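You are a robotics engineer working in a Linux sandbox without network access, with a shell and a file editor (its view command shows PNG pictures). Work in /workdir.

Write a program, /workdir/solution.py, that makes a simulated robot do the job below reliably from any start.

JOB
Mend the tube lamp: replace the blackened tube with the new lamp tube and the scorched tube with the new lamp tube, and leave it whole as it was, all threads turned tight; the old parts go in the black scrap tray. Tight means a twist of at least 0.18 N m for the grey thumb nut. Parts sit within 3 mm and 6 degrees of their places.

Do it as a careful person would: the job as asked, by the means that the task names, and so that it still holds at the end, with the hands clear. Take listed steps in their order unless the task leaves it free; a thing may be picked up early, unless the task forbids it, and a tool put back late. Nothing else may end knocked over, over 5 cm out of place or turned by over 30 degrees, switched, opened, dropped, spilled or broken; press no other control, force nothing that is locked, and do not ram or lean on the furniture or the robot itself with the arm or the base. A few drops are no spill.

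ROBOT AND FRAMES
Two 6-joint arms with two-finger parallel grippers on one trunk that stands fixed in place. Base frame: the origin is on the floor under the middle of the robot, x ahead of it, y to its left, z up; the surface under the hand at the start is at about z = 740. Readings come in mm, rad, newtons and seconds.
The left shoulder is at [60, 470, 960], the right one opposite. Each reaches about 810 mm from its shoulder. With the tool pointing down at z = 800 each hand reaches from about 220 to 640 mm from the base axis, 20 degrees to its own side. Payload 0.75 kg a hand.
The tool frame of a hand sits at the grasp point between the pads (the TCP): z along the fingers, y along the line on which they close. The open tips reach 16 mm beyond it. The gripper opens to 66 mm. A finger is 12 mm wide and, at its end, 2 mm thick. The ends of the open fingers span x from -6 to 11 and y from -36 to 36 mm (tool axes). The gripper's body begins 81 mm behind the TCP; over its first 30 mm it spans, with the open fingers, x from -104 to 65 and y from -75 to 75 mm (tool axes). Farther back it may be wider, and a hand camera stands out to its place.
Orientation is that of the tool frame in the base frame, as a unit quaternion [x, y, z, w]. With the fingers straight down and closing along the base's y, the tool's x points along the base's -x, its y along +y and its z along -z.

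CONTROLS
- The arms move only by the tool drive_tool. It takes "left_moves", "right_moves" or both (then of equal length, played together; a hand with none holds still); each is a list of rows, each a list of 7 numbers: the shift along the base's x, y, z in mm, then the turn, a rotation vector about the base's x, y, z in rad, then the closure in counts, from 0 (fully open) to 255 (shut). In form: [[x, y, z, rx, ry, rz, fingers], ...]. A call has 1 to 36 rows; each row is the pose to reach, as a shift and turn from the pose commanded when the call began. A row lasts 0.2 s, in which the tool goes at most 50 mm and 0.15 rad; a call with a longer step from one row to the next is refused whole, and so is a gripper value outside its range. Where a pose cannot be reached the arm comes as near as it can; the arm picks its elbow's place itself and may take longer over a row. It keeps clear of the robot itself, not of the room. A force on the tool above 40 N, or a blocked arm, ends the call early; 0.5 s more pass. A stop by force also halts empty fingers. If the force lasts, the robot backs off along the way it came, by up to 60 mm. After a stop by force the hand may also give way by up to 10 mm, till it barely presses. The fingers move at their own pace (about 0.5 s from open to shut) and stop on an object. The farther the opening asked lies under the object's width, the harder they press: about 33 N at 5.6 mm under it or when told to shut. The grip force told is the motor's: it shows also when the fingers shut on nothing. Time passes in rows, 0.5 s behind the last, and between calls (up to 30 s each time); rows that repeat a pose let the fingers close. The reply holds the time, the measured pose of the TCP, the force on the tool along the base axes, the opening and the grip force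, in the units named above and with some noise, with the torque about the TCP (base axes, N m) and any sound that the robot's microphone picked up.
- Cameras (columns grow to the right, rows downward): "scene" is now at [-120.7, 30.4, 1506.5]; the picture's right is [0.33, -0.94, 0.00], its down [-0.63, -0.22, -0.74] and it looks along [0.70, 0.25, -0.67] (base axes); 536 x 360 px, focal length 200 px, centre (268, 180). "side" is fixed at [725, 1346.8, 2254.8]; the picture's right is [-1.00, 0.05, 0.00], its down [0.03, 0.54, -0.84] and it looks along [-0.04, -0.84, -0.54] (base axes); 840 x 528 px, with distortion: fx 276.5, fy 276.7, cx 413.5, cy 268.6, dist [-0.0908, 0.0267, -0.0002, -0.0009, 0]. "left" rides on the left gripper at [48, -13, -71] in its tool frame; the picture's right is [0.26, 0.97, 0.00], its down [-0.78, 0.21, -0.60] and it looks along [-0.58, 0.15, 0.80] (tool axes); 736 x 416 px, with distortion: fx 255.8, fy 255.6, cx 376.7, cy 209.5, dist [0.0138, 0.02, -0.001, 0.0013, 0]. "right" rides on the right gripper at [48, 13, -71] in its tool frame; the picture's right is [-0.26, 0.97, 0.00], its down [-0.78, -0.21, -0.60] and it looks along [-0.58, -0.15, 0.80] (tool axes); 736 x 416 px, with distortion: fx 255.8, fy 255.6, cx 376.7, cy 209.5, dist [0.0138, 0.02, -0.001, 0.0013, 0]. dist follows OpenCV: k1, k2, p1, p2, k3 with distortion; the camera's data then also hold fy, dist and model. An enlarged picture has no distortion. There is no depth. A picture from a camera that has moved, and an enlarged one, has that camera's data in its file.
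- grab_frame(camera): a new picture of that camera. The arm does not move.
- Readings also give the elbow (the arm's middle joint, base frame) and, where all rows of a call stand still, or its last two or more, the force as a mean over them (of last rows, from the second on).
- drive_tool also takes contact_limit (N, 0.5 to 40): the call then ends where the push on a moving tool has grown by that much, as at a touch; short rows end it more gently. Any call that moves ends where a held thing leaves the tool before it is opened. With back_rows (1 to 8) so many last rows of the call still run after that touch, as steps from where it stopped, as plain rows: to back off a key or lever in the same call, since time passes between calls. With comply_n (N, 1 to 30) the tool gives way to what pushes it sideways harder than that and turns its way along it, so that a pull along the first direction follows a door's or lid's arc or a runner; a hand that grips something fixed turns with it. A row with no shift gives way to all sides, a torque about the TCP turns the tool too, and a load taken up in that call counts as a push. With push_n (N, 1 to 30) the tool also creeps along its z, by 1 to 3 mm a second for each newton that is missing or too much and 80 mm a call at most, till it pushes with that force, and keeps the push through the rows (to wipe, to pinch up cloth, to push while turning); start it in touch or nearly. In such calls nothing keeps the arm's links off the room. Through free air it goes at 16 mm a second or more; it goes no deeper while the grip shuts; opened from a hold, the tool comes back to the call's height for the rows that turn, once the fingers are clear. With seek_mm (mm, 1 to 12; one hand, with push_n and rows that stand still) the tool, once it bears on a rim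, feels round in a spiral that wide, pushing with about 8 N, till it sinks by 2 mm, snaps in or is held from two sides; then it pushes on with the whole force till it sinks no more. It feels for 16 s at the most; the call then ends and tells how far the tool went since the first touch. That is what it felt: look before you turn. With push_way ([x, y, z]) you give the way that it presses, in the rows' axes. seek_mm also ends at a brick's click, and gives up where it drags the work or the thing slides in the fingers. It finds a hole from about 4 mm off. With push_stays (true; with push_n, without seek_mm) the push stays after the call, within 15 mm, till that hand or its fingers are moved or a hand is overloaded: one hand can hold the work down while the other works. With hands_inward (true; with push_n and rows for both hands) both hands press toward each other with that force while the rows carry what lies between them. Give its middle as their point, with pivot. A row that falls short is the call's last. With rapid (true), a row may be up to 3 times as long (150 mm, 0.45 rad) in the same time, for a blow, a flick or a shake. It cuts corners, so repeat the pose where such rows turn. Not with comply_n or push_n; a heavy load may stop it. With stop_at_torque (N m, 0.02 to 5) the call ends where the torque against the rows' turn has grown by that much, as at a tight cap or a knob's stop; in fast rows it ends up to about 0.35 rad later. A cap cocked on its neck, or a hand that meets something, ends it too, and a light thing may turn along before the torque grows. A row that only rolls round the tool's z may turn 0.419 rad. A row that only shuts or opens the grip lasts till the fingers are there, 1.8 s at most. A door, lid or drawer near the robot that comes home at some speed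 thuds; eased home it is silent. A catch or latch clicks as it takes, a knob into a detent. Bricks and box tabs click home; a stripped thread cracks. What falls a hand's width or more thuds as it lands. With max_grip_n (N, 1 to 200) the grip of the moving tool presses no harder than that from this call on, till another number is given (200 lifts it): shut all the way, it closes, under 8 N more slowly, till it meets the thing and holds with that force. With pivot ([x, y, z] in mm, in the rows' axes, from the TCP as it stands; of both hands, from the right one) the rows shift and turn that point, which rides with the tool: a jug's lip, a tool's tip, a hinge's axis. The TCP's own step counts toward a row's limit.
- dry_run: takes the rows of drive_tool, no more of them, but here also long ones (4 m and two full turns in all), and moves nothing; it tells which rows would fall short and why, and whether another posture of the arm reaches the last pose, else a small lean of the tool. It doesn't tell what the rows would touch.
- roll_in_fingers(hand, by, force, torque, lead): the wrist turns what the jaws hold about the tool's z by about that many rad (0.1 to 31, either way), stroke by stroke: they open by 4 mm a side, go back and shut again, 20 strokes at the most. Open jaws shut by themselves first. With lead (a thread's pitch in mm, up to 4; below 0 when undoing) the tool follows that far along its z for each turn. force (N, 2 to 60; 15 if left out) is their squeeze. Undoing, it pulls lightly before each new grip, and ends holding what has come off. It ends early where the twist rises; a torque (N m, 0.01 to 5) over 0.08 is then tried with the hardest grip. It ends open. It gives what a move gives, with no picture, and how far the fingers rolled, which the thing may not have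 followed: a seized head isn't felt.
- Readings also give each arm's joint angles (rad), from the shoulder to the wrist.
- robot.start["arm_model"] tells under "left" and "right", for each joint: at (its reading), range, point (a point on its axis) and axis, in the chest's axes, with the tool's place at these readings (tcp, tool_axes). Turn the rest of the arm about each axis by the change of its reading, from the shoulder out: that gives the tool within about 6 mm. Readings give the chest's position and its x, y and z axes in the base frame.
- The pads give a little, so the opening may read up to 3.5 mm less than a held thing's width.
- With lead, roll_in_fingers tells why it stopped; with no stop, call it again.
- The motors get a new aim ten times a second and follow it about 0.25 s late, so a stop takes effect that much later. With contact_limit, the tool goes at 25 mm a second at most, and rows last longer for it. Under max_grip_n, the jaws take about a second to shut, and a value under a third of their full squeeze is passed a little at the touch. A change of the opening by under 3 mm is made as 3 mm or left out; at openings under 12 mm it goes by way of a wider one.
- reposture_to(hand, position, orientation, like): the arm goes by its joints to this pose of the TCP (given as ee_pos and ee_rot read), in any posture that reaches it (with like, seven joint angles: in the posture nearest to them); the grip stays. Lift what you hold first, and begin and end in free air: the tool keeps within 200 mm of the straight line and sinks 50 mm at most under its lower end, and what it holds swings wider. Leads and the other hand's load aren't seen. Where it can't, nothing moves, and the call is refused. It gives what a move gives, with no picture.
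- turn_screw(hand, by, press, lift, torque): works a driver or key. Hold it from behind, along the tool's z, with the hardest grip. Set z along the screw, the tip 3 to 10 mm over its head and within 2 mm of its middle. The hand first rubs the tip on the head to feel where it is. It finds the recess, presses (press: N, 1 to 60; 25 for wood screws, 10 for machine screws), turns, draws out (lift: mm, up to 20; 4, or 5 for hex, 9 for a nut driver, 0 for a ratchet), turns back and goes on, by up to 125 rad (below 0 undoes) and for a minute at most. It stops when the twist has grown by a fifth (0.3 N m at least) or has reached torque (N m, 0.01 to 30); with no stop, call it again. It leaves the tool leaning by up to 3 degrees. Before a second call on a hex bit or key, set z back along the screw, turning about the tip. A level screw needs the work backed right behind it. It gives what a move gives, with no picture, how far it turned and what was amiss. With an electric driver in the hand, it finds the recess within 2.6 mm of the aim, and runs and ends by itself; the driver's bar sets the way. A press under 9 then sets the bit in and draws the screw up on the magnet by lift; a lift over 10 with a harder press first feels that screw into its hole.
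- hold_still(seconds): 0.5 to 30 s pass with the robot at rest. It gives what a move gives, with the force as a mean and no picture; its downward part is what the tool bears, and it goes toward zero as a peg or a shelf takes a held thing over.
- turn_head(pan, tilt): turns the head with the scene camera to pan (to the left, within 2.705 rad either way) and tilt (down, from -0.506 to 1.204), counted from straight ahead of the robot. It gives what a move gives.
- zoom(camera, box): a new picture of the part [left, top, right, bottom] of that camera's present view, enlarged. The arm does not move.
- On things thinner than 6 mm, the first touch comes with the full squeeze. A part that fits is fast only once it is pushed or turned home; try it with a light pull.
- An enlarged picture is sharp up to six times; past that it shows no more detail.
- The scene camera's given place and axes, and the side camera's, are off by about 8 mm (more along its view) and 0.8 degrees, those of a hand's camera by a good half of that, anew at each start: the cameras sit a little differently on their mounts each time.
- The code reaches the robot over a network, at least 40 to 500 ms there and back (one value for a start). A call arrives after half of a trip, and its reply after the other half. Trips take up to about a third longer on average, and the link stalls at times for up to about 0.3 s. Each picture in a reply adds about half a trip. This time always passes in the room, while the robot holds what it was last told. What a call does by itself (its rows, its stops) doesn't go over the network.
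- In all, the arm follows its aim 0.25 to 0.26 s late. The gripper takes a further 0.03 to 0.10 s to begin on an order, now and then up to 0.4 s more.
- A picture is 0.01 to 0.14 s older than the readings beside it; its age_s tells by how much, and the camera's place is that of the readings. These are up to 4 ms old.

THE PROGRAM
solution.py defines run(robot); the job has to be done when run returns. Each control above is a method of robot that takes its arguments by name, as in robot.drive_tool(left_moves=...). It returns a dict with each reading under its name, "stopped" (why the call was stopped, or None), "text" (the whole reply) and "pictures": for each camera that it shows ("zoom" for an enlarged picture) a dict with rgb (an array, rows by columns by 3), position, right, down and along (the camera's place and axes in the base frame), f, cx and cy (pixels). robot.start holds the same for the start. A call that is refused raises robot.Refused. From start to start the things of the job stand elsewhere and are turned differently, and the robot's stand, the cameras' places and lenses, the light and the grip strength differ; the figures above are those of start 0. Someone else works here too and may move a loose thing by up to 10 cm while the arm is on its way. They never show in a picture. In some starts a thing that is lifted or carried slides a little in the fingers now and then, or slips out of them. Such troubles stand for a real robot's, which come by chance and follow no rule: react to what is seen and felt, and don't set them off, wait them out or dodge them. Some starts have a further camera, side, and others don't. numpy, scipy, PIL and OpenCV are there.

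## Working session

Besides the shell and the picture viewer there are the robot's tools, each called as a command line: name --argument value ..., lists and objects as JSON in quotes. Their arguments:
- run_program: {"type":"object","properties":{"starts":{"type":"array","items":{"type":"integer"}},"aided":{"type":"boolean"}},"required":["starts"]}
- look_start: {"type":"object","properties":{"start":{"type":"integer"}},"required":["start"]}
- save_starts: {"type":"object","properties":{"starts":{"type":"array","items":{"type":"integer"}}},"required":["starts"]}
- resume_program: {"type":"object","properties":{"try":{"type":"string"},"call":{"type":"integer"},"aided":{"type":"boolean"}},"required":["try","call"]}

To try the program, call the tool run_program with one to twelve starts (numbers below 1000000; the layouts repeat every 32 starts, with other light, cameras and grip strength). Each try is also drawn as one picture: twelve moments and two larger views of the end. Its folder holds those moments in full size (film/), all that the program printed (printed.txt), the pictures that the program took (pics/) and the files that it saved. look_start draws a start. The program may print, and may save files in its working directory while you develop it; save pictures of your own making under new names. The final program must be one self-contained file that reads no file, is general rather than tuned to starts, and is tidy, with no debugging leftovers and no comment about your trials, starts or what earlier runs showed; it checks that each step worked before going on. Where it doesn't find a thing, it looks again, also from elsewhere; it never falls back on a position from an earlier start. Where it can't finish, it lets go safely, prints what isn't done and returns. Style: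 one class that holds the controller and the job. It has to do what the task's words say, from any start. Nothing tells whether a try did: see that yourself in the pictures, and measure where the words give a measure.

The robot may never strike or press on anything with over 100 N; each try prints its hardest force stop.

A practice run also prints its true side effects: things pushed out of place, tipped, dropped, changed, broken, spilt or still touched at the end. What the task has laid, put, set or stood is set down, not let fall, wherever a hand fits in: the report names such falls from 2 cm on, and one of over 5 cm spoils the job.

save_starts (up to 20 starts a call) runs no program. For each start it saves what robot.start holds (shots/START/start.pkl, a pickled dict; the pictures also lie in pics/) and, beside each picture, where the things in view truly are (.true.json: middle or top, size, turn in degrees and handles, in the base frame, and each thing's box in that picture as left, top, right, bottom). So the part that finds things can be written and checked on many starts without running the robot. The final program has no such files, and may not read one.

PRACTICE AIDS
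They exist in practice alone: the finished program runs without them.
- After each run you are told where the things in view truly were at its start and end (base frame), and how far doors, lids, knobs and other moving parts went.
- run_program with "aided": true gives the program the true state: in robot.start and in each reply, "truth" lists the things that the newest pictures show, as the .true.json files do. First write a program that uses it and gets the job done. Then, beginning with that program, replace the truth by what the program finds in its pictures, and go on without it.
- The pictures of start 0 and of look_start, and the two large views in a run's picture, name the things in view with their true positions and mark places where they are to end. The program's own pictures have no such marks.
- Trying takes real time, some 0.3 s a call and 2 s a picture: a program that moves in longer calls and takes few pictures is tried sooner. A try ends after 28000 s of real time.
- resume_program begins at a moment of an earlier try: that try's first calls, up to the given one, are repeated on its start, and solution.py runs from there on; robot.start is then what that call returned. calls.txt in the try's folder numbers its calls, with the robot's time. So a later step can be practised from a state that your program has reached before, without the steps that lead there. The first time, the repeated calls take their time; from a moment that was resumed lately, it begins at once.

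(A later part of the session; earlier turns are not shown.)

```bash
cd /workdir && grep -v '^      gap' runs/065_start395/out.txt | cut -c1-200 | sed -n '135,520p' | grep -v '^      loose' | head -330
```

```text
  [365] l held new tube share 0.79 sup 37 sc 21 cov 0.29 sp 0.6 moved [ 0.3  0.1 -0.1] [-0.1  0.2  0.5]
  [366] l refine lamp share 0.77 sup 66 sc 42 cov 0.10 sp 0.4 moved [ 0.2 -0.1 -0.3] [-0.1  0.   0.2]
[366] l entering [ -0.1 -13.7  -0.5] aim [0. 0. 0.] t=826 p=[-75.5  56.8  76.5] F=[-6.   4.4  0.7] Tz=0.04 w=31.0 f=32.5
  [368] l held new tube share 0.74 sup 35 sc 19 cov 0.28 sp 0.7 moved [ 0.3 -0.1  0. ] [-0.   0.2  0.5]
  [369] l refine lamp share 0.80 sup 67 sc 43 cov 0.10 sp 0.3 moved [-0.3  0.1  0.1] [ 0.   0.  -0.1]
[369] l entering [-0.  -7.9 -0.7] aim [0.1 0.  0.7] t=830 p=[-75.2  62.8  76.3] F=[-7.   6.1  0.4] Tz=0.03 w=31.0 f=32.6
  [371] l held new tube share 0.75 sup 36 sc 20 cov 0.28 sp 0.8 moved [ 0.3  0.6 -0.1] [0.3 0.1 0.4]
  [372] l refine lamp share 0.85 sup 74 sc 46 cov 0.12 sp 0.3 moved [ 0.2  0.7 -0. ] [-0.1  0.1  0.1]
  [374] l held new tube share 0.74 sup 34 sc 20 cov 0.27 sp 0.7 moved [ 0.3 -0.1  0. ] [0.1 0.1 0.3]
  [375] l refine lamp share 0.93 sup 78 sc 51 cov 0.12 sp 0.2 moved [ 0.1  0.1 -0.3] [-0.  -0.  -0.2]
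[375] l push 0 [ 0.2 -2.9 -1. ] t=837 p=[-75.   67.3  76.2] F=[-13.5  13.5   6.6] Tz=0.0 w=31.0 f=32.0
[375] r       holder t=837 p=[  6.  133.4 121.6] F=[ 4.8 -0.7 23.2] Tz=-0.06 w=0.0 f=23.6
  [377] l held new tube share 0.79 sup 37 sc 21 cov 0.28 sp 0.9 moved [ 0.3 -0.5  0.2] [-0.2 -0.   0.1]
  [378] l refine lamp share 0.80 sup 65 sc 39 cov 0.10 sp 0.3 moved [ 0.2 -0.7  0.6] [ 0.1 -0.3 -0. ]
  [380] l held new tube share 0.77 sup 36 sc 19 cov 0.28 sp 0.9 moved [ 0.3 -0.2  0. ] [-0.  -0.   0.4]
  [381] l refine lamp share 0.91 sup 78 sc 51 cov 0.12 sp 0.2 moved [-0.1  1.  -0.4] [-0.1  0.2  0.1]
[381] l push 4 [ 0.7  0.7 -0.6] t=845 p=[-74.6  71.6  76.3] F=[-6.5 10.9  8.4] Tz=-0.02 w=30.8 f=31.8
[381] r       holder t=845 p=[  6.2 133.2 121.4] F=[ 5.9  0.3 22.7] Tz=-0.06 w=0.0 f=24.0
  [383] l held new tube share 0.74 sup 35 sc 20 cov 0.27 sp 0.8 moved [ 0.3 -0.   0.1] [-0.1 -0.1  0.3]
  [384] l refine lamp share 0.81 sup 67 sc 43 cov 0.10 sp 0.3 moved [-0.1 -0.6  0.1] [0.1 0.1 0. ]
    <385> heard: snap
  [386] l held new tube share 0.72 sup 33 sc 19 cov 0.25 sp 0.7 moved [ 0.3 -1.1  0.4] [-0.1 -0.1  0.2]
  [387] l refine lamp share 0.87 sup 75 sc 50 cov 0.12 sp 0.2 moved [-0.2  0.5 -0.2] [-0.1 -0.1 -0. ]
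[387] l push 7 [0.5 0.4 0.2] t=853 p=[-74.7  72.3  76.6] F=[-2.3  5.8  7.7] Tz=-0.16 w=30.8 f=31.9
[387] r       holder t=853 p=[  6.5 133.3 121.5] F=[ 6.4  0.3 22.8] Tz=-0.04 w=0.0 f=23.8
   TRUTH let go ([450.0, 122.0, 799.0], -145.0) [([-75.0, -11.0, 7.0], -145.0, 90), ([-25.0, -11.0, 7.0], -145.0, 90), ([-248.0, -249.0, -37.0], -104.0, 90), ([75.0, -11.0, 7.0], -145.0, 90)]
   seated? [0.3 0.1 0.3] [-0.4 -0.1 -0.4] 37
CHECKPOINT black 395 873.6
  [398] r fix lamp share 0.92 sup 480 sc 332 cov 0.77 sp 0.2 moved [1.  0.7 0. ] [ 0.4 -0.4 -0.9]
holder 2 [ 84. 125.] (20, 44, 45) 26.0 0.13
  [400] r refine lamp share 0.92 sup 336 sc 229 cov 0.57 sp 0.3 moved [-0.3  2.2  1. ] [-0.  -0.3 -0.3]
[405] r holding t=896 p=[-0.1  0.5 -0.9] F=[-0.5  4.3 20.9] Tz=0.17 w=0.0 f=17.7
  [408] l fix lamp share 0.94 sup 311 sc 209 cov 0.37 sp 0.2 moved [-1.  -2.8 -0.7] [-0.5  0.9  0.8]
  [410] l fix lamp share 0.84 sup 191 sc 119 cov 0.23 sp 0.1 moved [0.5 0.1 0.3] [-0.1 -0.1  0. ]
  [412] l fix lamp share 0.75 sup 140 sc 80 cov 0.18 sp 0.1 moved [-0.5  0.7  0.9] [ 0.3 -0.  -0.2]
[414] l closed in t=920 p=[1.3 0.  0.3] F=[ 1.1  0.2 -4.6] Tz=0.02 w=44.0 f=0.0
[415] l grasped scorched tube t=922 p=[ -0.1 -15.2  10.3] F=[ 2.4 -2.8 -2.3] Tz=0.06 w=30.8 f=33.1
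    <416> heard: pop
  [417] l held scorched tube share 0.87 sup 41 sc 27 cov 0.31 sp 0.7 moved [ 0.  -0.6 -0.8] [ 0.1 -0.4  0.2]
  [418] l refine lamp share 0.71 sup 75 sc 42 cov 0.12 sp 0.8 moved [ 0.3  1.  -0.9] [ 0.1  0.1 -0.3]
[418] l pulled [ -1.  -23.1  -5.8] t=925 p=[24.  47.4 71.5] F=[ 5.6 -6.8 -0.2] Tz=-0.07 w=30.8 f=33.4
   TRUTH pulled ([450.0, 122.0, 799.0], -145.0) [([-75.0, -11.0, 7.0], -145.0, 90), ([-25.0, -11.0, 7.0], -145.0, 90), ([-248.0, -249.0, -37.0], -104.0, 90), ([75.0, -11.0, 7.0], -145.0, 90)]
  [427] l held scorched tube share 0.87 sup 48 sc 31 cov 0.35 sp 0.7 moved [-0.1 -0.8 -0. ] [-0.4 -0.1  0.1]
  [429] r offered share 0.97 sup 112 sc 80 cov 0.87 sp 1.9 moved [-1.6 -1.8  0.6] [3.1 2.1 0.9]
  [431] r offered share 0.92 sup 111 sc 77 cov 0.81 sp 1.1 moved [-0.   0.4 -0.1] [-0.5  0.8 -0.1]
[433] r at glass t=970 p=[-0.1  1.2  0.7] F=[-5.9 -5.3 -3.2] Tz=-0.19 w=56.1 f=0.0
  [438] r held scorched tube share 0.89 sup 87 sc 58 cov 0.61 sp 0.9 moved [ 0.1  0.9 -0.1] [ 0.6  0.  -0.3]
  [440] r find scrap tray share 1.00 sup 60 sc 52 cov 0.67 sp 1.5 moved [ 1.2 -3.   2.7] [ 0.2 -0.1  0.1]
  [442] r held scorched tube share 0.88 sup 84 sc 51 cov 0.59 sp 1.0 moved [-0.2 -0.9 -1.4] [0.  0.3 0.1]
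[444] r down 1 t=1003 p=[ 0.1  2.1 -0.7] F=[2.3 0.9 4.2] Tz=-0.14 w=26.0 f=14.7
[445] r down 4 t=1005 p=[-0.6  2.1  1.1] F=[0.9 0.3 6.9] Tz=-0.07 w=26.0 f=15.6
  [451] r find scrap tray share 0.99 sup 91 sc 76 cov 0.99 sp 0.3 moved [-1.8  3.  -3.1] [-0.1  0.1 -0.2]
   in the tray [ 23.8 -78.9  15.7  23.3  74.1  17.2]
  [455] l fix new tube share 0.93 sup 77 sc 51 cov 0.54 sp 0.8 moved [-3.7 -2.   2.1] [-0.2  0.1  0.2]
  [457] l fix new tube share 0.90 sup 62 sc 38 cov 0.42 sp 0.7 moved [ 0.2 -1.5  1.2] [-0.1 -0.2  0.1]
  [459] l fix new tube share 0.85 sup 63 sc 36 cov 0.45 sp 0.6 moved [-0.1 -0.2  0.4] [ 0.1  0.  -0.1]
[459] l closed in t=1034 p=[-0.6 -0.5  0.3] F=[0.5 0.3 2.2] Tz=-0.07 w=43.8 f=0.1
[460] l grasped new tube t=1037 p=[  1.2 -13.3  10.6] F=[ 1.1 -0.1  3.4] Tz=-0.06 w=30.8 f=33.3
  [462] l held new tube share 0.80 sup 44 sc 25 cov 0.32 sp 0.7 moved [ 0.1  0.6 -0.3] [-0.3  0.  -0.1]
  [466] r fix lamp share 0.91 sup 403 sc 275 cov 0.77 sp 0.2 moved [ 1.  -1.2 -0.6] [ 0.3 -0.6 -0. ]
holder 2 [ 84. 133.] (20, 44, 45) 27.0 0.13
  [468] r refine lamp share 0.91 sup 288 sc 198 cov 0.56 sp 0.3 moved [0.3 2.2 0.8] [-0.  -0.3 -0.2]
[473] r holding t=1066 p=[-1.1  0.2 -1.1] F=[ 2.7 -6.5 25.8] Tz=0.12 w=0.0 f=23.3
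  [475] l fix lamp share 0.92 sup 128 sc 88 cov 0.18 sp 0.2 moved [-1.6 -2.8 -0.3] [-0.5  0.9  0.7]
  [477] l held new tube share 0.75 sup 36 sc 20 cov 0.27 sp 1.0 moved [ 0.1 -2.6  1.3] [ 1.6 -0.2  0.1]
  [478] l refine lamp share 0.81 sup 171 sc 109 cov 0.24 sp 0.2 moved [-0.  -0.3  0.1] [ 0.1 -0.  -0.1]
  [481] l held new tube share 0.85 sup 41 sc 27 cov 0.31 sp 0.6 moved [ 0.1 -0.2 -0. ] [ 0.2 -0.1  0.1]
  [482] l refine lamp share 0.78 sup 97 sc 58 cov 0.15 sp 0.2 moved [ 0.3 -0.3 -0. ] [ 0. -0.  0.]
  [485] l held new tube share 0.85 sup 41 sc 27 cov 0.31 sp 0.6 moved [ 0.1  0.4 -0.1] [-0.  -0.1  0. ]
  [486] l refine lamp share 0.76 sup 93 sc 55 cov 0.14 sp 0.2 moved [-0.2  0.1  0.2] [-0.  -0.   0.1]
[486] l entering [  0.  -14.7   0.1] aim [0. 0. 0.] t=1086 p=[25.1 59.  75.8] F=[-5.8  5.9  1.3] Tz=0.06 w=30.8 f=33.0
  [488] l held new tube share 0.85 sup 41 sc 26 cov 0.31 sp 0.6 moved [ 0.1 -0.3  0.1] [ 0.1 -0.1  0.1]
  [489] l refine lamp share 0.84 sup 110 sc 68 cov 0.16 sp 0.2 moved [ 0.2  0.5 -0.2] [-0. -0. -0.]
[489] l entering [  0.1 -15.1  -0.1] aim [-0.   0.   0.2] t=1091 p=[24.9 59.1 76.2] F=[-19.   19.7  11.8] Tz=-0.17 w=30.8 f=33.3
  [491] l held new tube share 0.85 sup 41 sc 27 cov 0.30 sp 0.5 moved [ 0.1 -0.2  0.1] [-0.1 -0.1 -0. ]
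  [492] l refine lamp share 0.88 sup 114 sc 72 cov 0.17 sp 0.2 moved [-0.2 -0.   0.3] [0.1 0.1 0. ]
[492] l raised [-0.2 -6.3  2.3] t=1095 p=[24.9 67.9 77.9] F=[-5.4  5.9 -2. ] Tz=-0.01 w=30.8 f=32.5
  [494] l held new tube share 0.85 sup 41 sc 26 cov 0.31 sp 0.5 moved [ 0.1 -0.1  0. ] [ 0.  -0.1  0. ]
  [495] l refine lamp share 0.87 sup 108 sc 67 cov 0.16 sp 0.2 moved [-0.2  0.3 -0. ] [-0. -0.  0.]
    <496> heard: snap
  [497] l held new tube share 0.81 sup 39 sc 24 cov 0.29 sp 0.6 moved [ 0.1  1.3 -0.5] [ 0.2 -0.2  0.2]
  [498] l refine lamp share 0.84 sup 104 sc 65 cov 0.16 sp 0.1 moved [ 0.  -0.2 -0.1] [-0.1 -0.   0. ]
[498] l push 0 [ 0.1 -1.9  1.2] t=1103 p=[25.  71.1 77.3] F=[-13.   17.    9.3] Tz=-0.01 w=30.8 f=33.2
[498] r       holder t=1103 p=[ 90.6 142.7 124.9] F=[ 2.7 -5.8 24.3] Tz=0.08 w=0.0 f=23.1
   TRUTH let go ([450.0, 122.0, 799.0], -145.0) [([-75.0, -11.0, 7.0], -145.0, 90), ([-25.0, -11.0, 7.0], -145.0, 90), ([25.0, -11.0, 7.0], -145.0, 90), ([75.0, -11.0, 7.0], -145.0, 90)]
   seated? [ 0.2 -0.2  0.1] [-1.2 -0.3 -0.3] 37
CHECKPOINT scorc 506 1123.4
CHECKPOINT change_tubes 508 1130.9
  [511] l fix lamp share 0.96 sup 309 sc 215 cov 0.39 sp 0.2 moved [ 1.   1.  -0.2] [ 0.5 -0.2 -0.1]
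  [515] l fix reflector share 0.94 sup 112 sc 80 cov 0.56 sp 0.4 moved [-0.1  0.  -1. ] [-3.9  0.6 -0.1]
  [517] l fix reflector share 0.89 sup 102 sc 71 cov 0.48 sp 0.2 moved [1.  0.5 0.4] [ 0.2  0.1 -0.1]
  [519] l fix reflector share 0.82 sup 87 sc 50 cov 0.42 sp 0.3 moved [ 1.  -0.2 -0.1] [-0.1 -0.1 -0.3]
[520] l closed in t=1167 p=[-0.4  0.1  0.3] F=[-10.5   4.6   2.3] Tz=-0.04 w=28.8 f=0.0
[521] l grasped reflector t=1168 p=[ -2.2  -1.2 106.5] F=[ 3.  -1.1  1.5] Tz=0.07 w=7.3 f=32.7
    <522> stopped in row 7 (left hand): the held thing left the tool; the commanded pose is now the measured one
Trying again: the reflector slipped out of the fingers
  [537] l fix lamp share 0.96 sup 311 sc 214 cov 0.39 sp 0.2 moved [-0.1 -0.1 -0.3] [-0.1 -0.   0.1]
  [541] l fix reflector share 0.68 sup 89 sc 40 cov 0.45 sp 0.5 moved [  1.2  25.6 -54.4] [ 0.8 -0.8  3.7]
  [544] l find reflector share 0.98 sup 115 sc 84 cov 0.98 sp 0.4 moved [ -4.7  28.1 -47.7] [-8.4 -0.5  4. ]
  [547] l fix reflector share 0.85 sup 87 sc 59 cov 0.48 sp 0.4 moved [0.4 1.  0.7] [0.2 0.4 0.1]
  [549] l fix reflector share 0.89 sup 101 sc 67 cov 0.47 sp 0.2 moved [-0.3  0.3  0.3] [-0.4 -0.1  0.1]
  [551] l fix reflector share 0.86 sup 91 sc 59 cov 0.44 sp 0.2 moved [0.5 0.  0. ] [-0.  -0.1 -0.2]
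[551] l closed in t=1255 p=[0.1 0.4 0.1] F=[ 0.  -1.1  2.5] Tz=0.1 w=27.1 f=0.0
[552] l grasped reflector t=1258 p=[ -2.9   0.6 106.3] F=[-1.6  0.9  2.9] Tz=0.0 w=7.3 f=33.2
  [554] l held reflector share 0.91 sup 61 sc 40 cov 0.29 sp 0.2 moved [ 0.   0.2 -0. ] [-0.1 -0.1 -0.1]
  [557] l held reflector share 0.89 sup 59 sc 36 cov 0.28 sp 0.3 moved [0.7 0.1 0.1] [-0.1 -0.2  0.1]
[560] l lead [ 0.6  1.3 13.2] t=1280 p=[ -3.5   0.5 119.3] F=[ 1.7 -1.4 -4.2] Tz=-0.03 w=7.3 f=32.8
[561] l way [-0.8  1.6  6.6] [ 2.4 -1.9  0.3] short 1.6 t=1282 p=[ -4.9   0.7 112.7] F=[ 1.3 -1.   3.1] Tz=-0.11 w=7.3 f=32.9
[562] l way [-5.3 -0.4  4.3] [ 2.5 -2.   0.7] short -0.7 t=1284 p=[ -9.4  -1.3 110.4] F=[-4.5 -0.4  2.5] Tz=-0.02 w=7.3 f=32.9
[563] l way [-4.9 -0.7  0.4] [2.5 0.7 0.2] short -0.6 t=1286 p=[ -8.2  -1.6 106.6] F=[ 9.2 -5.4 -4.4] Tz=-0.01 w=7.3 f=33.4
[564] l way [-3.  -4.   0.5] [2.4 0.6 0. ] short -0.5 t=1288 p=[ -6.4  -4.8 106.8] F=[ 6.8 -4.8 -3.3] Tz=-0.01 w=7.3 f=33.1
[565] l way [-3.  -2.2 -0.7] [ 0.   0.1 -0. ] short 2.3 t=1290 p=[ -6.5  -2.4 105.6] F=[-7.3  4.5  4.8] Tz=0.12 w=7.3 f=33.0
   sits [ 1.1 -1.1 -3.4] [-1.5  1.6 -0.9] [1.  0.3 0.1] [0.7 0.1 0.6] 0.96 86 0.75
   TRUTH sits ([450.0, 122.0, 799.0], -145.0) [([-5.0, -34.0, 20.0], -145.0, 5)]
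   sits [-3.4 -2.6  0.6] [ 2.1  3.6 -1.6] [0.8 0.3 0.2] [0.3 0.1 0.2] 0.94 99 0.86
   TRUTH sits ([450.0, 122.0, 799.0], -145.0) [([-5.0, -34.0, 20.0], -145.0, 5)]
   sits [ 0.3 -2.7  4.8] [-1.   3.2 -1. ] [0.7 0.3 0.2] [0.8 0.1 0.4] 0.95 99 0.85
   TRUTH sits ([450.0, 122.0, 799.0], -145.0) [([-5.0, -34.0, 20.0], -145.0, 5)]
Trying again: the reflector doesn't sit in its place
  [584] l fix reflector share 0.79 sup 78 sc 41 cov 0.38 sp 0.4 moved [-7.3 -0.8 10.6] [-2.1  0.5 -0.3]
  [586] l fix reflector share 0.84 sup 83 sc 51 cov 0.44 sp 0.3 moved [  6.2   1.2 -10.4] [4.5 4.9 1. ]
Trying again: the reflector has gone from its place
  [597] l fix reflector share 0.82 sup 84 sc 46 cov 0.45 sp 0.4 moved [-0.8  0.3  0.3] [-0.4  0.3  0.2]
  [599] l fix reflector share 0.86 sup 95 sc 59 cov 0.45 sp 0.3 moved [ 1.2 -0.3 -0.7] [ 0.2 -0.4 -0.6]
  [601] l fix reflector share 0.78 sup 83 sc 56 cov 0.40 sp 0.3 moved [ 0.3 -0.3 -0.2] [ 0.1 -0.   0.2]
[601] l closed in t=1378 p=[-0.6  0.1  0.6] F=[-0.2  1.3  2.8] Tz=-0.04 w=27.3 f=0.0
[602] l grasped reflector t=1383 p=[ -2.3   0.9 106.2] F=[-0.1 -1.7  1.8] Tz=-0.08 w=7.3 f=33.0
  [604] l held reflector share 0.88 sup 58 sc 36 cov 0.27 sp 0.3 moved [-0.5  0.1 -0. ] [ 0.2 -0.1  0.4]
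  [607] l held reflector share 0.94 sup 67 sc 45 cov 0.31 sp 0.2 moved [ 1.3  0.1 -4.9] [-0.2 -1.   0. ]
[609] l down 1 t=1402 p=[-4.   0.5 -2.3] F=[-4.   2.3  4.9] Tz=-0.02 w=7.3 f=32.3
  [616] l fix lamp share 0.93 sup 301 sc 209 cov 0.38 sp 0.2 moved [-0.2  0.4  0.1] [ 0.  -0.  -0.1]
  [620] l fix reflector share 0.86 sup 102 sc 67 cov 0.51 sp 0.4 moved [-0.3 -0.5 -0.2] [-3.9  0.4 -0.3]
  [622] l fix reflector share 0.89 sup 102 sc 72 cov 0.48 sp 0.2 moved [-0.2  0.3  0.1] [-0.  -0.2  0.1]
  [624] l fix reflector share 0.86 sup 89 sc 56 cov 0.43 sp 0.2 moved [ 0.3 -0.   0.2] [-0.1 -0.  -0.2]
[625] l closed in t=1448 p=[-0.7 -0.   0.1] F=[12.6 -5.4 -3.5] Tz=0.1 w=26.4 f=0.0
[626] l grasped reflector t=1450 p=[ -2.7   0.1 106.6] F=[13.9 -5.1  0.1] Tz=0.04 w=7.3 f=32.9
  [628] l held reflector share 0.93 sup 63 sc 41 cov 0.29 sp 0.2 moved [-0.2  0.2 -0.1] [ 0.  -0.1  0.3]
  [631] l held reflector share 0.89 sup 60 sc 38 cov 0.29 sp 0.3 moved [ 0.4  0.1 -0. ] [ 0.3 -0.1  0.5]
[635] l lead [ 0.6  1.1 12.1] t=1473 p=[ -2.7   0.4 118.7] F=[10.2 -6.2 -4.1] Tz=0.0 w=7.3 f=32.9
[636] l way [-0.4  1.1  5.7] [ 2.8 -1.8  0.3] short 0.8 t=1475 p=[ -3.7   0.3 112.4] F=[-0.1 -0.3  2.9] Tz=-0.03 w=7.3 f=33.2
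[637] l way [-0.4  1.1  5.7] [ 2.6 -2.2  0.2] short 0.7 t=1476 p=[ -3.9   0.4 112.3] F=[-6.2  0.3  0.7] Tz=0.08 w=7.3 f=33.2
[638] l way [-0.   0.7  2.5] [2.7 0.3 0.1] short 1.5 t=1478 p=[ -2.7  -0.1 109.2] F=[ 6.7 -6.4 -0.5] Tz=0.04 w=7.3 f=33.0
[639] l way [-0.1 -1.9  1.7] [2.9 0.3 0.3] short 0.8 t=1480 p=[ -2.8  -2.8 108.5] F=[ 9.3 -7.1 -1.6] Tz=-0.01 w=7.3 f=33.2
[640] l way [-0.1 -1.4 -0.4] [0.2 0.2 0.1] short 2.6 t=1482 p=[ -2.9  -1.5 106.4] F=[-8.9  4.3  4.6] Tz=0.13 w=7.3 f=32.9
   sits [ 0. -0. -0.] [-0.1  0.5 -0. ] [1.  0.3 0.1] [0.2 0.1 0.2] 0.98 85 0.88
   TRUTH sits ([450.0, 122.0, 799.0], -145.0) [([-1.0, -33.0, 20.0], -145.0, 0)]
CHECKPOINT reflector 645 1496.8
  [648] l fix lamp share 0.89 sup 191 sc 120 cov 0.35 sp 0.6 moved [-1.3 -0.2  0. ] [ 0.2 -0.2  0. ]
  [652] l fix hood share 0.91 sup 101 sc 69 cov 0.42 sp 0.8 moved [-1.5  0.8 -0.6] [ 0.8  0.  -0. ]
  [654] l fix hood share 0.89 sup 83 sc 55 cov 0.35 sp 0.8 moved [ 0.2 -0.   0.4] [0.1 0.  0. ]
  [656] l fix hood share 0.78 sup 68 sc 40 cov 0.29 sp 1.1 moved [ 0.  -0.9  0. ] [ 0.2 -0.1 -0.2]
[657] l closed in t=1531 p=[1.1 0.  0.7] F=[-11.4   5.1   1.5] Tz=-0.06 w=39.2 f=0.1
[658] l grasped hood t=1532 p=[ -3.3  -0.1 136.2] F=[-9.8  3.8  1.7] Tz=-0.05 w=17.4 f=32.6
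  [660] l held hood share 0.85 sup 45 sc 30 cov 0.21 sp 1.1 moved [-0.2 -0.1  0.2] [-0.2 -0.1  0. ]
  [663] l held hood share 0.87 sup 53 sc 32 cov 0.23 sp 1.1 moved [ 5.6  0.3 -0.2] [ 0.8 -3.7  1.3]
[668] l lead [-0.8 -1.3 34.5] t=1556 p=[ -7.6  -1.  171.1] F=[ 4.3 -2.4 -5.3] Tz=0.02 w=17.6 f=33.2
< truncated lines 157-177 >
  [703] l held hood share 0.85 sup 43 sc 27 cov 0.19 sp 1.3 moved [ 1.   0.2 -0.8] [ 0.7 -0.3  0.3]
[703] l way [ 1.2 -0.4 21.1] [-0.8 -0.4  0.8] ends [20.3 22. ] t=1647 p=[ -8.2   0.3 156.9] F=[ 1.7 -1.3  0.9] Tz=-0.13 w=17.6 f=32.9
[704] l way [-2.2 -0.9 14.6] [ 0.2  0.4 -0.1] short 0.6 t=1650 p=[-10.9  -0.8 150.4] F=[ 2.  -1.9  3.9] Tz=-0.01 w=17.6 f=33.7
[705] l way [-1.3  2.5  9.5] [ 1.4 -0.1  0.2] short 12.5 t=1653 p=[-10.4   1.6 145.3] F=[ 0.   2.9 14.9] Tz=-0.11 w=17.6 f=32.6
[706] l backed [-1.1 -1.  37.8] t=1655 p=[ -9.7  -0.8 173.7] F=[ 3.1 -1.3 -6.3] Tz=0.09 w=17.6 f=33.1
  [707] l held hood share 0.92 sup 48 sc 33 cov 0.22 sp 2.1 moved [-0.6  0.2 -0.1] [1.1 4.1 0.3]
[709] l lead [-0.8 -1.  35.7] t=1660 p=[-11.2  -0.5 171. ] F=[12.  -6.4 -3.5] Tz=-0.09 w=17.6 f=33.5
  [712] l held hood share 0.83 sup 41 sc 25 cov 0.20 sp 1.6 moved [ 0.7  0.3 -0.1] [0.8 0.  0.4]
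[712] l way [-2.2 -2.2 21.2] [-0.6  0.7  0. ] ends [22.8 19.8] t=1671 p=[-12.8  -1.5 156.7] F=[-1.3  0.9  0.6] Tz=-0.03 w=17.6 f=32.8
[713] l way [-0.7 -0.3 13.8] [ 0.4  0.1 -0.1] short -0.2 t=1674 p=[-11.8  -0.4 149.2] F=[2. 0. 2.] Tz=-0.04 w=17.6 f=32.8
[714] l way [-1.1  1.7  9.6] [ 1.5 -0.1 -0.4] short 12.5 t=1677 p=[-12.3   0.8 144.9] F=[-1.6  2.6 14.8] Tz=-0.1 w=17.6 f=32.8
[715] l backed [-1.4 -2.9 37.8] t=1680 p=[-11.9  -2.3 173.3] F=[ 1.8 -0.6 -5.5] Tz=0.07 w=17.6 f=33.0
  [716] l held hood share 0.94 sup 50 sc 37 cov 0.25 sp 2.6 moved [-1.3  0.3 -0.2] [1.1 3.8 0.2]
[718] l lead [-0.5 -1.1 35.2] t=1684 p=[-12.1  -0.8 170. ] F=[-6.1  2.6 -0.7] Tz=-0.03 w=17.6 f=32.9
  [721] l held hood share 0.77 sup 41 sc 23 cov 0.21 sp 1.7 moved [ 0.5  0.6 -0.1] [0.7 0.2 0.1]
[721] l way [-1.2 -3.1 19. ] [-1.   0.7 -0.4] ends [20.4 17.6] t=1695 p=[-12.8  -2.4 154. ] F=[-9.   3.8 -1.1] Tz=0.07 w=17.6 f=32.5
[722] l way [-0.7  0.1 15.1] [ 0.3  0.2 -0.1] short 1.2 t=1698 p=[-12.7  -0.4 150.1] F=[1.7 0.4 3.2] Tz=-0.09 w=17.6 f=32.9
[723] l way [-0.7  1.6  9.7] [ 1.5  0.  -0.4] short 12.7 t=1701 p=[-12.9   0.3 144.6] F=[-4.5  3.8 15. ] Tz=-0.12 w=17.6 f=32.8
[724] l backed [-0.1  0.2 40.6] t=1704 p=[-12.1  -0.1 175.5] F=[ 3.9 -1.1 -4.8] Tz=0.06 w=17.6 f=32.9
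Trying again: the hood doesn't go down
  [732] l held hood share 0.63 sup 30 sc 7 cov 0.13 sp 1.7 moved [7.4 0.4 2.3] [ -0.4 -13.3   1.1]
[734] l down 1 t=1729 p=[-2.8 -2.4 -3.3] F=[-10.3   3.7   4.9] Tz=0.03 w=17.4 f=32.6
  [741] l fix lamp share 0.25 sup 54 sc -42 cov 0.10 sp 0.9 moved [-5.1 -6.3 -1. ] [-0.5 -0.3  1.3]
  [744] l find lamp share 0.88 sup 287 sc 169 cov 0.80 sp 0.3 moved [-5.4 47.2  0.4] [ -0.4   0.1 -16.9]
  [747] l fix lamp share 0.95 sup 222 sc 149 cov 0.39 sp 0.5 moved [-2.7  0.7 -0.2] [ 0.6 -0.2  0.4]
  [751] l fix hood share 0.89 sup 101 sc 69 cov 0.42 sp 0.8 moved [ 0.3 -0.4 -1.3] [ 0.9  0.2 -0.9]
  [753] l fix hood share 0.88 sup 81 sc 53 cov 0.35 sp 0.8 moved [-0.1 -0.3  0.2] [-0.  -0.  -0.2]
  [755] l fix hood share 0.86 sup 61 sc 38 cov 0.28 sp 1.2 moved [ 1.2  0.1 -0.1] [0.3 0.  0.2]
[756] l closed in t=1796 p=[ 1.1 -1.  -0.2] F=[-12.2   4.9   2.2] Tz=-0.1 w=38.9 f=0.0
[757] l grasped hood t=1797 p=[ -4.3  -1.  136.4] F=[-2.2  1.1  2.1] Tz=0.07 w=17.4 f=33.2
  [759] l held hood share 0.85 sup 45 sc 29 cov 0.21 sp 1.1 moved [-1.1 -0.   0.2] [-0.2 -0.1  0. ]
Trying again: the hood needs a better grip
  [766] l held hood share 0.87 sup 46 sc 31 cov 0.21 sp 1.1 moved [-0.6 -0.  -0. ] [-0.1 -0.1  0. ]
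[768] l down 1 t=1816 p=[-1.7 -0.9 -2.6] F=[-6.5  1.7  7.4] Tz=0.16 w=17.4 f=33.2
  [775] l fix lamp share 0.85 sup 194 sc 124 cov 0.36 sp 0.3 moved [ 0.8 -0.2  0.2] [-0.1 -0.3 -0.2]
  [779] l fix hood share 0.98 sup 111 sc 82 cov 0.44 sp 0.2 moved [ 1.  -0.  -0.1] [-0.1 -0.3  0.2]
  [781] l fix hood share 0.97 sup 104 sc 70 cov 0.41 sp 0.2 moved [0.1 0.2 0.1] [-0.2 -0.   0. ]
  [783] l fix hood share 0.96 sup 65 sc 44 cov 0.27 sp 0.2 moved [ 0.3 -0.3  1.1] [ 0.1 -0.1 -0.1]
[784] l closed in t=1856 p=[ 0.9 -0.8 -0.3] F=[ 3.4 -1.9  0.6] Tz=0.04 w=36.3 f=0.1
[785] l grasped hood t=1858 p=[ -5.    1.4 135.2] F=[-12.2   4.5   2.2] Tz=0.0 w=17.6 f=32.9
  [787] l held hood share 0.95 sup 58 sc 38 cov 0.24 sp 0.2 moved [-0.8  0.5 -1. ] [0.7 0.  0.1]
  [790] l held hood share 0.79 sup 52 sc 31 cov 0.21 sp 0.2 moved [ 0.   0.7 -0. ] [ 0.5 -0.   0.2]
[797] l lead [ 1.4 -1.6 35.1] t=1884 p=[ -2.9  -1.9 171.3] F=[-10.6   8.1  -2.9] Tz=0.02 w=17.6 f=33.6
  [800] l held hood share 0.91 sup 61 sc 39 cov 0.24 sp 0.2 moved [-0.1  0.6  0. ] [0.2 0.5 0.5]
[800] l way [ 0.  -0.8 21.8] [-0.7  0.6  0.2] ends [23.1 20.5] t=1896 p=[ -3.8  -0.8 158. ] F=[ 7.3 -4.9 -2.6] Tz=-0.02 w=17.4 f=33.5
[801] l way [ 0.3  0.1 13.7] [ 0.1  0.2 -0. ] short -0.3 t=1899 p=[ -3.9  -0.5 149.9] F=[11.3 -9.6 -2.3] Tz=-0.01 w=17.4 f=33.7
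[802] l way [-0.1  0.4 -0.6] [0.1 0.1 0.2] short 2.4 t=1901 p=[ -4.3  -0.1 135.6] F=[ 8.  -6.7 11. ] Tz=-0.05 w=17.4 f=32.7
   sits [0.  0.8 0.3] [ 0.4 -0.1  0.1] [2. 2. 1.] [0.2 0.1 0.2] 0.00 0 0.96
   TRUTH sits ([481.0, 86.0, 799.0], -161.0) [([-1.0, -33.0, 52.0], -162.0, 0)]
CHECKPOINT hood 807 1913.6
  [810] l fix nut share 0.81 sup 34 sc 22 cov 0.81 sp 0.5 moved [ 0.5 -1.  -1.9] [-0.1  0.   0. ]
  [812] l fix nut share 0.83 sup 35 sc 22 cov 0.82 sp 0.5 moved [-0.   0.1 -0.3] [-0.1  0.1  0. ]
  [814] l fix nut share 0.90 sup 49 sc 31 cov 0.90 sp 0.3 moved [-0.7  0.3  2.5] [-0.  0. -0.]
  [816] l fix nut share 0.86 sup 50 sc 31 cov 0.86 sp 0.3 moved [ 0.4 -0.1  0.2] [0.1 0.1 0. ]
[816] l closed in t=1930 p=[ 0.2 -0.4 -0.6] F=[-1.5 -0.1  3. ] Tz=0.06 w=44.4 f=0.1
[817] l grasped nut t=1932 p=[ 2.3 -0.4 19.1] F=[-2.8 -1.3  2.1] Tz=0.03 w=25.1 f=22.8
  [819] l held nut share 0.97 sup 42 sc 30 cov 0.68 sp 0.3 moved [-0.8  0.1 -0.3] [ 0.2  0.1 -0. ]
  [821] l fix lamp share 0.98 sup 42 sc 29 cov 0.11 sp 0.7 moved [-0.6 -0.8 -0.8] [-0.3  0.2 -0.1]
  [823] l held nut share 0.95 sup 40 sc 28 cov 0.65 sp 0.3 moved [0.1 0.1 0. ] [ 0.1  0.2 -0. ]
  [824] l refine lamp share 0.97 sup 33 sc 23 cov 0.09 sp 0.5 moved [-0.6  0.5  0.5] [-0.   0.1  0. ]
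  [826] l held nut share 0.93 sup 40 sc 26 cov 0.65 sp 0.3 moved [0.  0.1 0.2] [ 0.1  0.4 -0. ]
  [827] l refine lamp share 0.97 sup 33 sc 22 cov 0.09 sp 1.0 moved [ 1.  -0.5 -0.3] [ 0.  -0.3 -0.3]
[833] l over stud [-15.5   8.9  14.5] for [-0.1 -0.1] t=1964 p=[-17.4   4.1 -14.5] F=[ 7.2 -5.7 -1.5] Tz=-0.04 w=24.4 f=21.3
[834] l on stud [-13.2   8.6   2.7] t=1967 p=[-15.5   2.7  -2.7] F=[-3.6  3.6  5. ] Tz=0.03 w=24.4 f=21.0
[836] l started t=1972 p=[ -8.5 -19.9   0.6] F=[-4.6  4.9  1.1] Tz=0.03 w=24.4 f=20.6
[838] l pulled: gap 6.4 rise 7.9 share 0.90 107 0.2 t=1974 p=[-19.5  -0.8  26.5] F=[ 1.1  0.  -2.6] Tz=0.04 w=24.4 f=20.4
[840] l pulled: gap 23.6 rise 24.3 share 0.83 124 0.2 t=1978 p=[-22.2  -0.1  42.9] F=[-0.9  0.1 -3.1] Tz=-0.03 w=24.4 f=21.1
nut place [440. 380.] 17.0 172.0
  [844] l held nut share 0.94 sup 40 sc 28 cov 0.65 sp 0.3 moved [0.3 0.1 1.1] [ 0.1  0.2 -0. ]
[846] l down 1 t=1994 p=[ 1.2 -0.4 -0.9] F=[-4.   0.3 12.5] Tz=0.09 w=24.4 f=21.7
[847] l down 4 t=1995 p=[ 0.1 -0.2 -0.6] F=[-7.6  2.5 22.3] Tz=0.08 w=24.4 f=20.8
  [853] l fix nut share 0.74 sup 31 sc 17 cov 0.74 sp 0.5 moved [-0.2 -0.5 -2.5] [-0.1  0.1  0. ]
  [855] l fix nut share 0.87 sup 37 sc 22 cov 0.88 sp 0.4 moved [0.4 0.1 0.2] [-0.1  0.1  0. ]
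  [857] l fix nut share 0.82 sup 44 sc 26 cov 0.83 sp 0.3 moved [-0.5 -0.2  2.3] [0.1 0.  0. ]
  [859] l fix nut share 0.82 sup 48 sc 26 cov 0.81 sp 0.3 moved [-0.7  0.2  1.1] [-0.1 -0.  -0. ]
[861] l closed in t=2019 p=[ 0.  -0.2  1.5] F=[ 4.7 -2.1 -4.2] Tz=-0.04 w=44.4 f=0.1
[862] l grasped nut t=2021 p=[ 1.6  0.2 17.6] F=[ 2.7 -0.6  0. ] Tz=0.01 w=24.4 f=22.9
  [864] l held nut share 1.00 sup 42 sc 28 cov 0.70 sp 0.3 moved [ 0.9  0.  -1.5] [ 0.1  0.1 -0. ]
  [866] l fix lamp share 1.00 sup 43 sc 31 cov 0.12 sp 0.7 moved [ 1.3 -1.5 -0.3] [0.2 0.2 0.5]
  [868] l held nut share 1.00 sup 42 sc 28 cov 0.70 sp 0.3 moved [ 0.   0.1 -0.1] [ 0.1  0.1 -0. ]
  [869] l refine lamp share 0.93 sup 28 sc 20 cov 0.08 sp 0.8 moved [-0.5  1.1  1.3] [-0.2  0.  -0. ]
  [871] l held nut share 0.88 sup 37 sc 25 cov 0.61 sp 0.3 moved [ 0.1  0.1 -0. ] [ 0.   0.1 -0. ]
  [872] l refine lamp share 0.95 sup 38 sc 25 cov 0.10 sp 1.0 moved [ 0.9 -1.  -0.9] [-0.1 -0.2 -0.3]
[878] l over stud [-16.8   8.4   1.4] for [-0.1 -0.1] t=2051 p=[-18.    5.3  -1.4] F=[ 5.2 -2.8 -0.4] Tz=-0.02 w=24.4 f=22.4
[879] l on stud [-12.3   6.5   0.1] t=2054 p=[-13.4   3.6  -0.1] F=[-5.1  2.8  1.5] Tz=0.01 w=24.4 f=22.5
[881] l started t=2059 p=[ -7.6 -19.7   0.9] F=[-2.5  4.9  2.2] Tz=0.06 w=24.4 f=22.4
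[883] l pulled: gap 9.6 rise 11.1 share 0.85 111 0.2 t=2061 p=[-15.7  -1.2  29.4] F=[ 9.8 -5.8 -1.8] Tz=0.08 w=24.4 f=22.2
[885] l pulled: gap 22.8 rise 24.1 share 0.83 125 0.2 t=2064 p=[-17.1  -0.7  42.3] F=[ 4.8 -3.4 -2.3] Tz=-0.01 w=24.4 f=22.1
nut place [520. 630.] 15.0 180.0
  [889] l held nut share 0.98 sup 42 sc 28 cov 0.70 sp 0.3 moved [0.3 0.2 1.4] [ 0.1  0.  -0. ]
[891] l down 1 t=2082 p=[ 2.2 -0.4 -1.6] F=[-6.6 -3.5 14.9] Tz=-0.01 w=24.4 f=22.8
Trying again: the nut doesn't take the thread
  [905] l fix nut share 0.79 sup 33 sc 21 cov 0.80 sp 0.5 moved [ 1.5 -0.7 -2.9] [-0.1  0.   0. ]
  [907] l fix nut share 0.81 sup 34 sc 20 cov 0.80 sp 0.5 moved [ 0.2 -0.1 -0.4] [-0.   0.1 -0. ]
  [909] l fix nut share 0.78 sup 42 sc 23 cov 0.78 sp 0.3 moved [-0.2  0.   2.4] [ 0.  0. -0.]
  [911] l fix nut share 0.80 sup 49 sc 29 cov 0.80 sp 0.2 moved [-0.5 -0.1 -0.1] [-0. -0.  0.]
[915] l closed in t=2133 p=[ 0.4 -0.7  1.7] F=[ 7.2  1.1 -4.2] Tz=0.06 w=44.4 f=0.0
[916] l grasped nut t=2135 p=[ 0.5 -0.4 17.3] F=[ 2.3  0.6 -0.2] Tz=-0.02 w=24.2 f=22.5
  [918] l held nut share 1.00 sup 41 sc 30 cov 0.68 sp 0.3 moved [0.3 0.1 0. ] [ 0.2  0.1 -0. ]
  [920] l fix lamp share 1.00 sup 49 sc 35 cov 0.13 sp 0.7 moved [-0.2  0.  -0.6] [0.1 0.1 0.3]
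  [922] l held nut share 1.00 sup 41 sc 30 cov 0.68 sp 0.3 moved [-0.   0.2  0.1] [ 0.2  0.  -0. ]
  [923] l refine lamp share 0.97 sup 30 sc 21 cov 0.08 sp 0.8 moved [-0.   0.7  0.9] [-0.1  0.1 -0. ]
  [925] l held nut share 1.00 sup 41 sc 31 cov 0.68 sp 0.3 moved [ 0.   0.2 -0.1] [ 0.1  0.1 -0. ]
  [926] l refine lamp share 0.96 sup 43 sc 27 cov 0.11 sp 0.4 moved [-0.3  0.7 -0.1] [-0.  -0.1 -0.2]
[932] l over stud [-16.1   9.7   9.4] for [-0.1 -0.1] t=2168 p=[-18.4   3.9  -9.4] F=[-6.8  3.7  1.3] Tz=-0.01 w=24.4 f=22.5
[933] l on stud [-12.9   8.4   1.1] t=2171 p=[-15.2   2.6  -1.1] F=[-6.2  5.1  1.1] Tz=0.0 w=24.4 f=22.6
[935] l started t=2177 p=[ -8.1 -20.5   0.1] F=[-0.3  5.3  1.7] Tz=0.03 w=24.2 f=21.7
[937] l pulled: gap 12.6 rise 13.1 share 0.86 113 0.2 t=2179 p=[-16.6  -2.7  30.4] F=[ 0.   0.  -4.6] Tz=-0.01 w=24.2 f=22.5
[939] l pulled: gap 24.2 rise 25.7 share 0.88 119 0.2 t=2182 p=[-20.1  -0.8  43. ] F=[ 8.7 -5.5 -1.9] Tz=-0.02 w=24.2 f=22.6
nut place [440. 380.] 17.0 172.0
  [943] l held nut share 0.98 sup 42 sc 29 cov 0.70 sp 0.3 moved [ 0.3  0.1 -0.6] [ 0.1  0.3 -0. ]
[945] l down 1 t=2198 p=[ 1.2  0.2 -0.3] F=[-3.4  1.3 17.6] Tz=-0.02 w=24.4 f=22.4
[946] l down 4 t=2199 p=[0.9 0.3 0.1] F=[-7.4  1.6 24. ] Tz=0.02 w=24.2 f=22.2
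  [952] l fix nut share 0.79 sup 31 sc 17 cov 0.80 sp 0.6 moved [ 3.1 -0.2 -2.4] [-0.1  0.1 -0. ]
  [954] l fix nut share 0.75 sup 32 sc 16 cov 0.73 sp 0.5 moved [ 0.8 -0.3  0. ] [0.  0.1 0. ]
  [956] l fix nut share 0.79 sup 43 sc 23 cov 0.79 sp 0.3 moved [-1.3  0.1  2.1] [-0. -0. -0.]
  [958] l fix nut share 0.71 sup 41 sc 25 cov 0.71 sp 0.3 moved [ 0.3 -0.1 -0.3] [-0.1 -0.1 -0. ]
[961] l closed in t=2229 p=[ 0.8 -0.1  1.5] F=[ 3.4 -1.1 -4.2] Tz=0.0 w=44.2 f=0.1
[962] l grasped nut t=2231 p=[ 0.5 -1.3 17.4] F=[ 3.5 -1.1  0.4] Tz=-0.04 w=24.4 f=22.7
  [964] l held nut share 0.93 sup 40 sc 27 cov 0.64 sp 0.3 moved [-1.3  0.1  0.5] [ 0.2  0.1 -0. ]
  [966] l fix lamp share 0.96 sup 46 sc 32 cov 0.13 sp 0.7 moved [-1.5 -0.7 -0.1] [0.2 0.1 0.3]
  [968] l held nut share 0.94 sup 40 sc 29 cov 0.66 sp 0.3 moved [ 0.1  0.1 -0.2] [ 0.2  0.1 -0. ]
  [969] l refine lamp share 0.97 sup 31 sc 23 cov 0.08 sp 0.9 moved [-0.1 -0.3  0.4] [-0.2 -0.1 -0.2]
  [971] l held nut share 0.90 sup 38 sc 26 cov 0.62 sp 0.3 moved [-0.2  0.1  0.2] [ 0.1  0.2 -0. ]
  [972] l refine lamp share 0.98 sup 40 sc 26 cov 0.10 sp 1.0 moved [ 0.5  0.  -0.4] [-0.  -0.1 -0.1]
[978] l over stud [-15.7   9.3   0.9] for [-0.1 -0.1] t=2261 p=[-17.8   3.9  -0.9] F=[ 8.4 -3.8  0.6] Tz=0.05 w=24.4 f=22.5
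[979] l on stud [-12.9   6.    1.3] t=2264 p=[-13.5   4.3  -1.3] F=[-5.   3.9  2.5] Tz=0.03 w=24.4 f=22.4
[981] l started t=2269 p=[ -4.7 -21.3  -2.4] F=[ 8.2 -1.2  6.6] Tz=0.05 w=24.4 f=22.5
[983] l pulled: gap 14.9 rise 15.8 share 0.85 122 0.2 t=2271 p=[-18.2  -0.7  35.2] F=[ 0.3 -0.6 -2.8] Tz=0.01 w=24.4 f=22.4
[985] l pulled: gap 27.6 rise 29.0 share 0.92 152 0.2 t=2274 p=[-20.4  -1.4  48.3] F=[ 9.2 -6.  -2. ] Tz=-0.01 w=24.4 f=22.2
nut place [520. 630.] 15.0 180.0
  [989] l held nut share 0.94 sup 40 sc 28 cov 0.65 sp 0.3 moved [0.3 0.1 0.1] [ 0.1  0.2 -0. ]
[991] l down 1 t=2291 p=[ 2.3  1.  -1.8] F=[-5.6 -1.9 19.1] Tz=0.03 w=24.4 f=23.1
Trying again: the nut doesn't take the thread
  [1005] l fix nut share 0.78 sup 32 sc 22 cov 0.79 sp 0.5 moved [ 0.7 -0.5 -3.5] [-0.1  0.1  0. ]
  [1007] l fix nut share 0.81 sup 35 sc 22 cov 0.82 sp 0.4 moved [-0.1 -0.1  0.7] [-0.  0. -0.]
  [1009] l fix nut share 0.86 sup 46 sc 29 cov 0.85 sp 0.2 moved [-0.3  0.2  1.5] [-0.   0.1 -0. ]
  [1011] l fix nut share 0.74 sup 42 sc 23 cov 0.74 sp 0.3 moved [ 0.5  0.3 -1.1] [0.1 0.1 0. ]
[1014] l closed in t=2340 p=[-1.6 -1.   0.1] F=[ 6.5  1.7 -4.2] Tz=-0.06 w=44.4 f=0.0
[1015] l grasped nut t=2341 p=[ 1.3  1.5 17.6] F=[4.4 1.4 0.5] Tz=0.03 w=24.4 f=22.2
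  [1017] l held nut share 0.95 sup 40 sc 29 cov 0.66 sp 0.3 moved [0.1 0.2 0.1] [-0.   0.2 -0. ]
  [1019] l fix lamp share 0.98 sup 55 sc 37 cov 0.15 sp 0.6 moved [ 6.1 -2.5  0.2] [0.  0.1 1.8]
  [1021] l held nut share 0.97 sup 41 sc 30 cov 0.67 sp 0.3 moved [-0.2  0.1  0.6] [ 0.   0.1 -0. ]
  [1022] l refine lamp share 1.00 sup 31 sc 22 cov 0.08 sp 0.9 moved [-0.9  0.6  2. ] [ 0.  -0.  -0.2]
  [1024] l held nut share 0.97 sup 42 sc 29 cov 0.68 sp 0.3 moved [-0.1  0.2  0.1] [ 0.1  0.2 -0. ]
  [1025] l refine lamp share 0.96 sup 52 sc 35 cov 0.14 sp 0.3 moved [ 0.1  0.2 -1.8] [-0.  -0.2 -0.1]
[1031] l over stud [-8.8  6.2 10.3] for [-0.1 -0.1] t=2372 p=[-10.7   1.5 -10.3] F=[ 4.9 -2.2  3.4] Tz=-0.02 w=24.4 f=22.7
[1032] l on stud [-2.4  2.2 10.2] t=2374 p=[ -3.3   0.  -10.2] F=[ 1.2 -0.4  7. ] Tz=-0.03 w=24.4 f=22.8
[1038] l over stud [-6.5  3.4 41.8] for [ 0.1 -0.1] t=2385 p=[ -7.1   2.  -41.8] F=[-4.2  4.3 -0.1] Tz=-0.04 w=24.4 f=22.3
[1039] l on stud [-2.1  1.9  9.8] t=2390 p=[-2.9  0.  -9.8] F=[-3.5  1.1  6. ] Tz=0.01 w=24.4 f=22.1
[1045] l over stud [-7.4  3.  40.6] for [ 0.1 -0.1] t=2401 p=[ -7.4   2.9 -40.6] F=[-5.9  3.4  1.2] Tz=-0.01 w=24.4 f=22.5
[1046] l on stud [-1.   1.7  3.7] t=2406 p=[-1.9 -0.5 -3.7] F=[11.6 -6.5  3.8] Tz=-0.03 w=24.4 f=22.7
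[1048] l started t=2411 p=[-4.4 -3.5 -2.6] F=[-11.6   7.7   1.8] Tz=0.06 w=24.4 f=22.8
```

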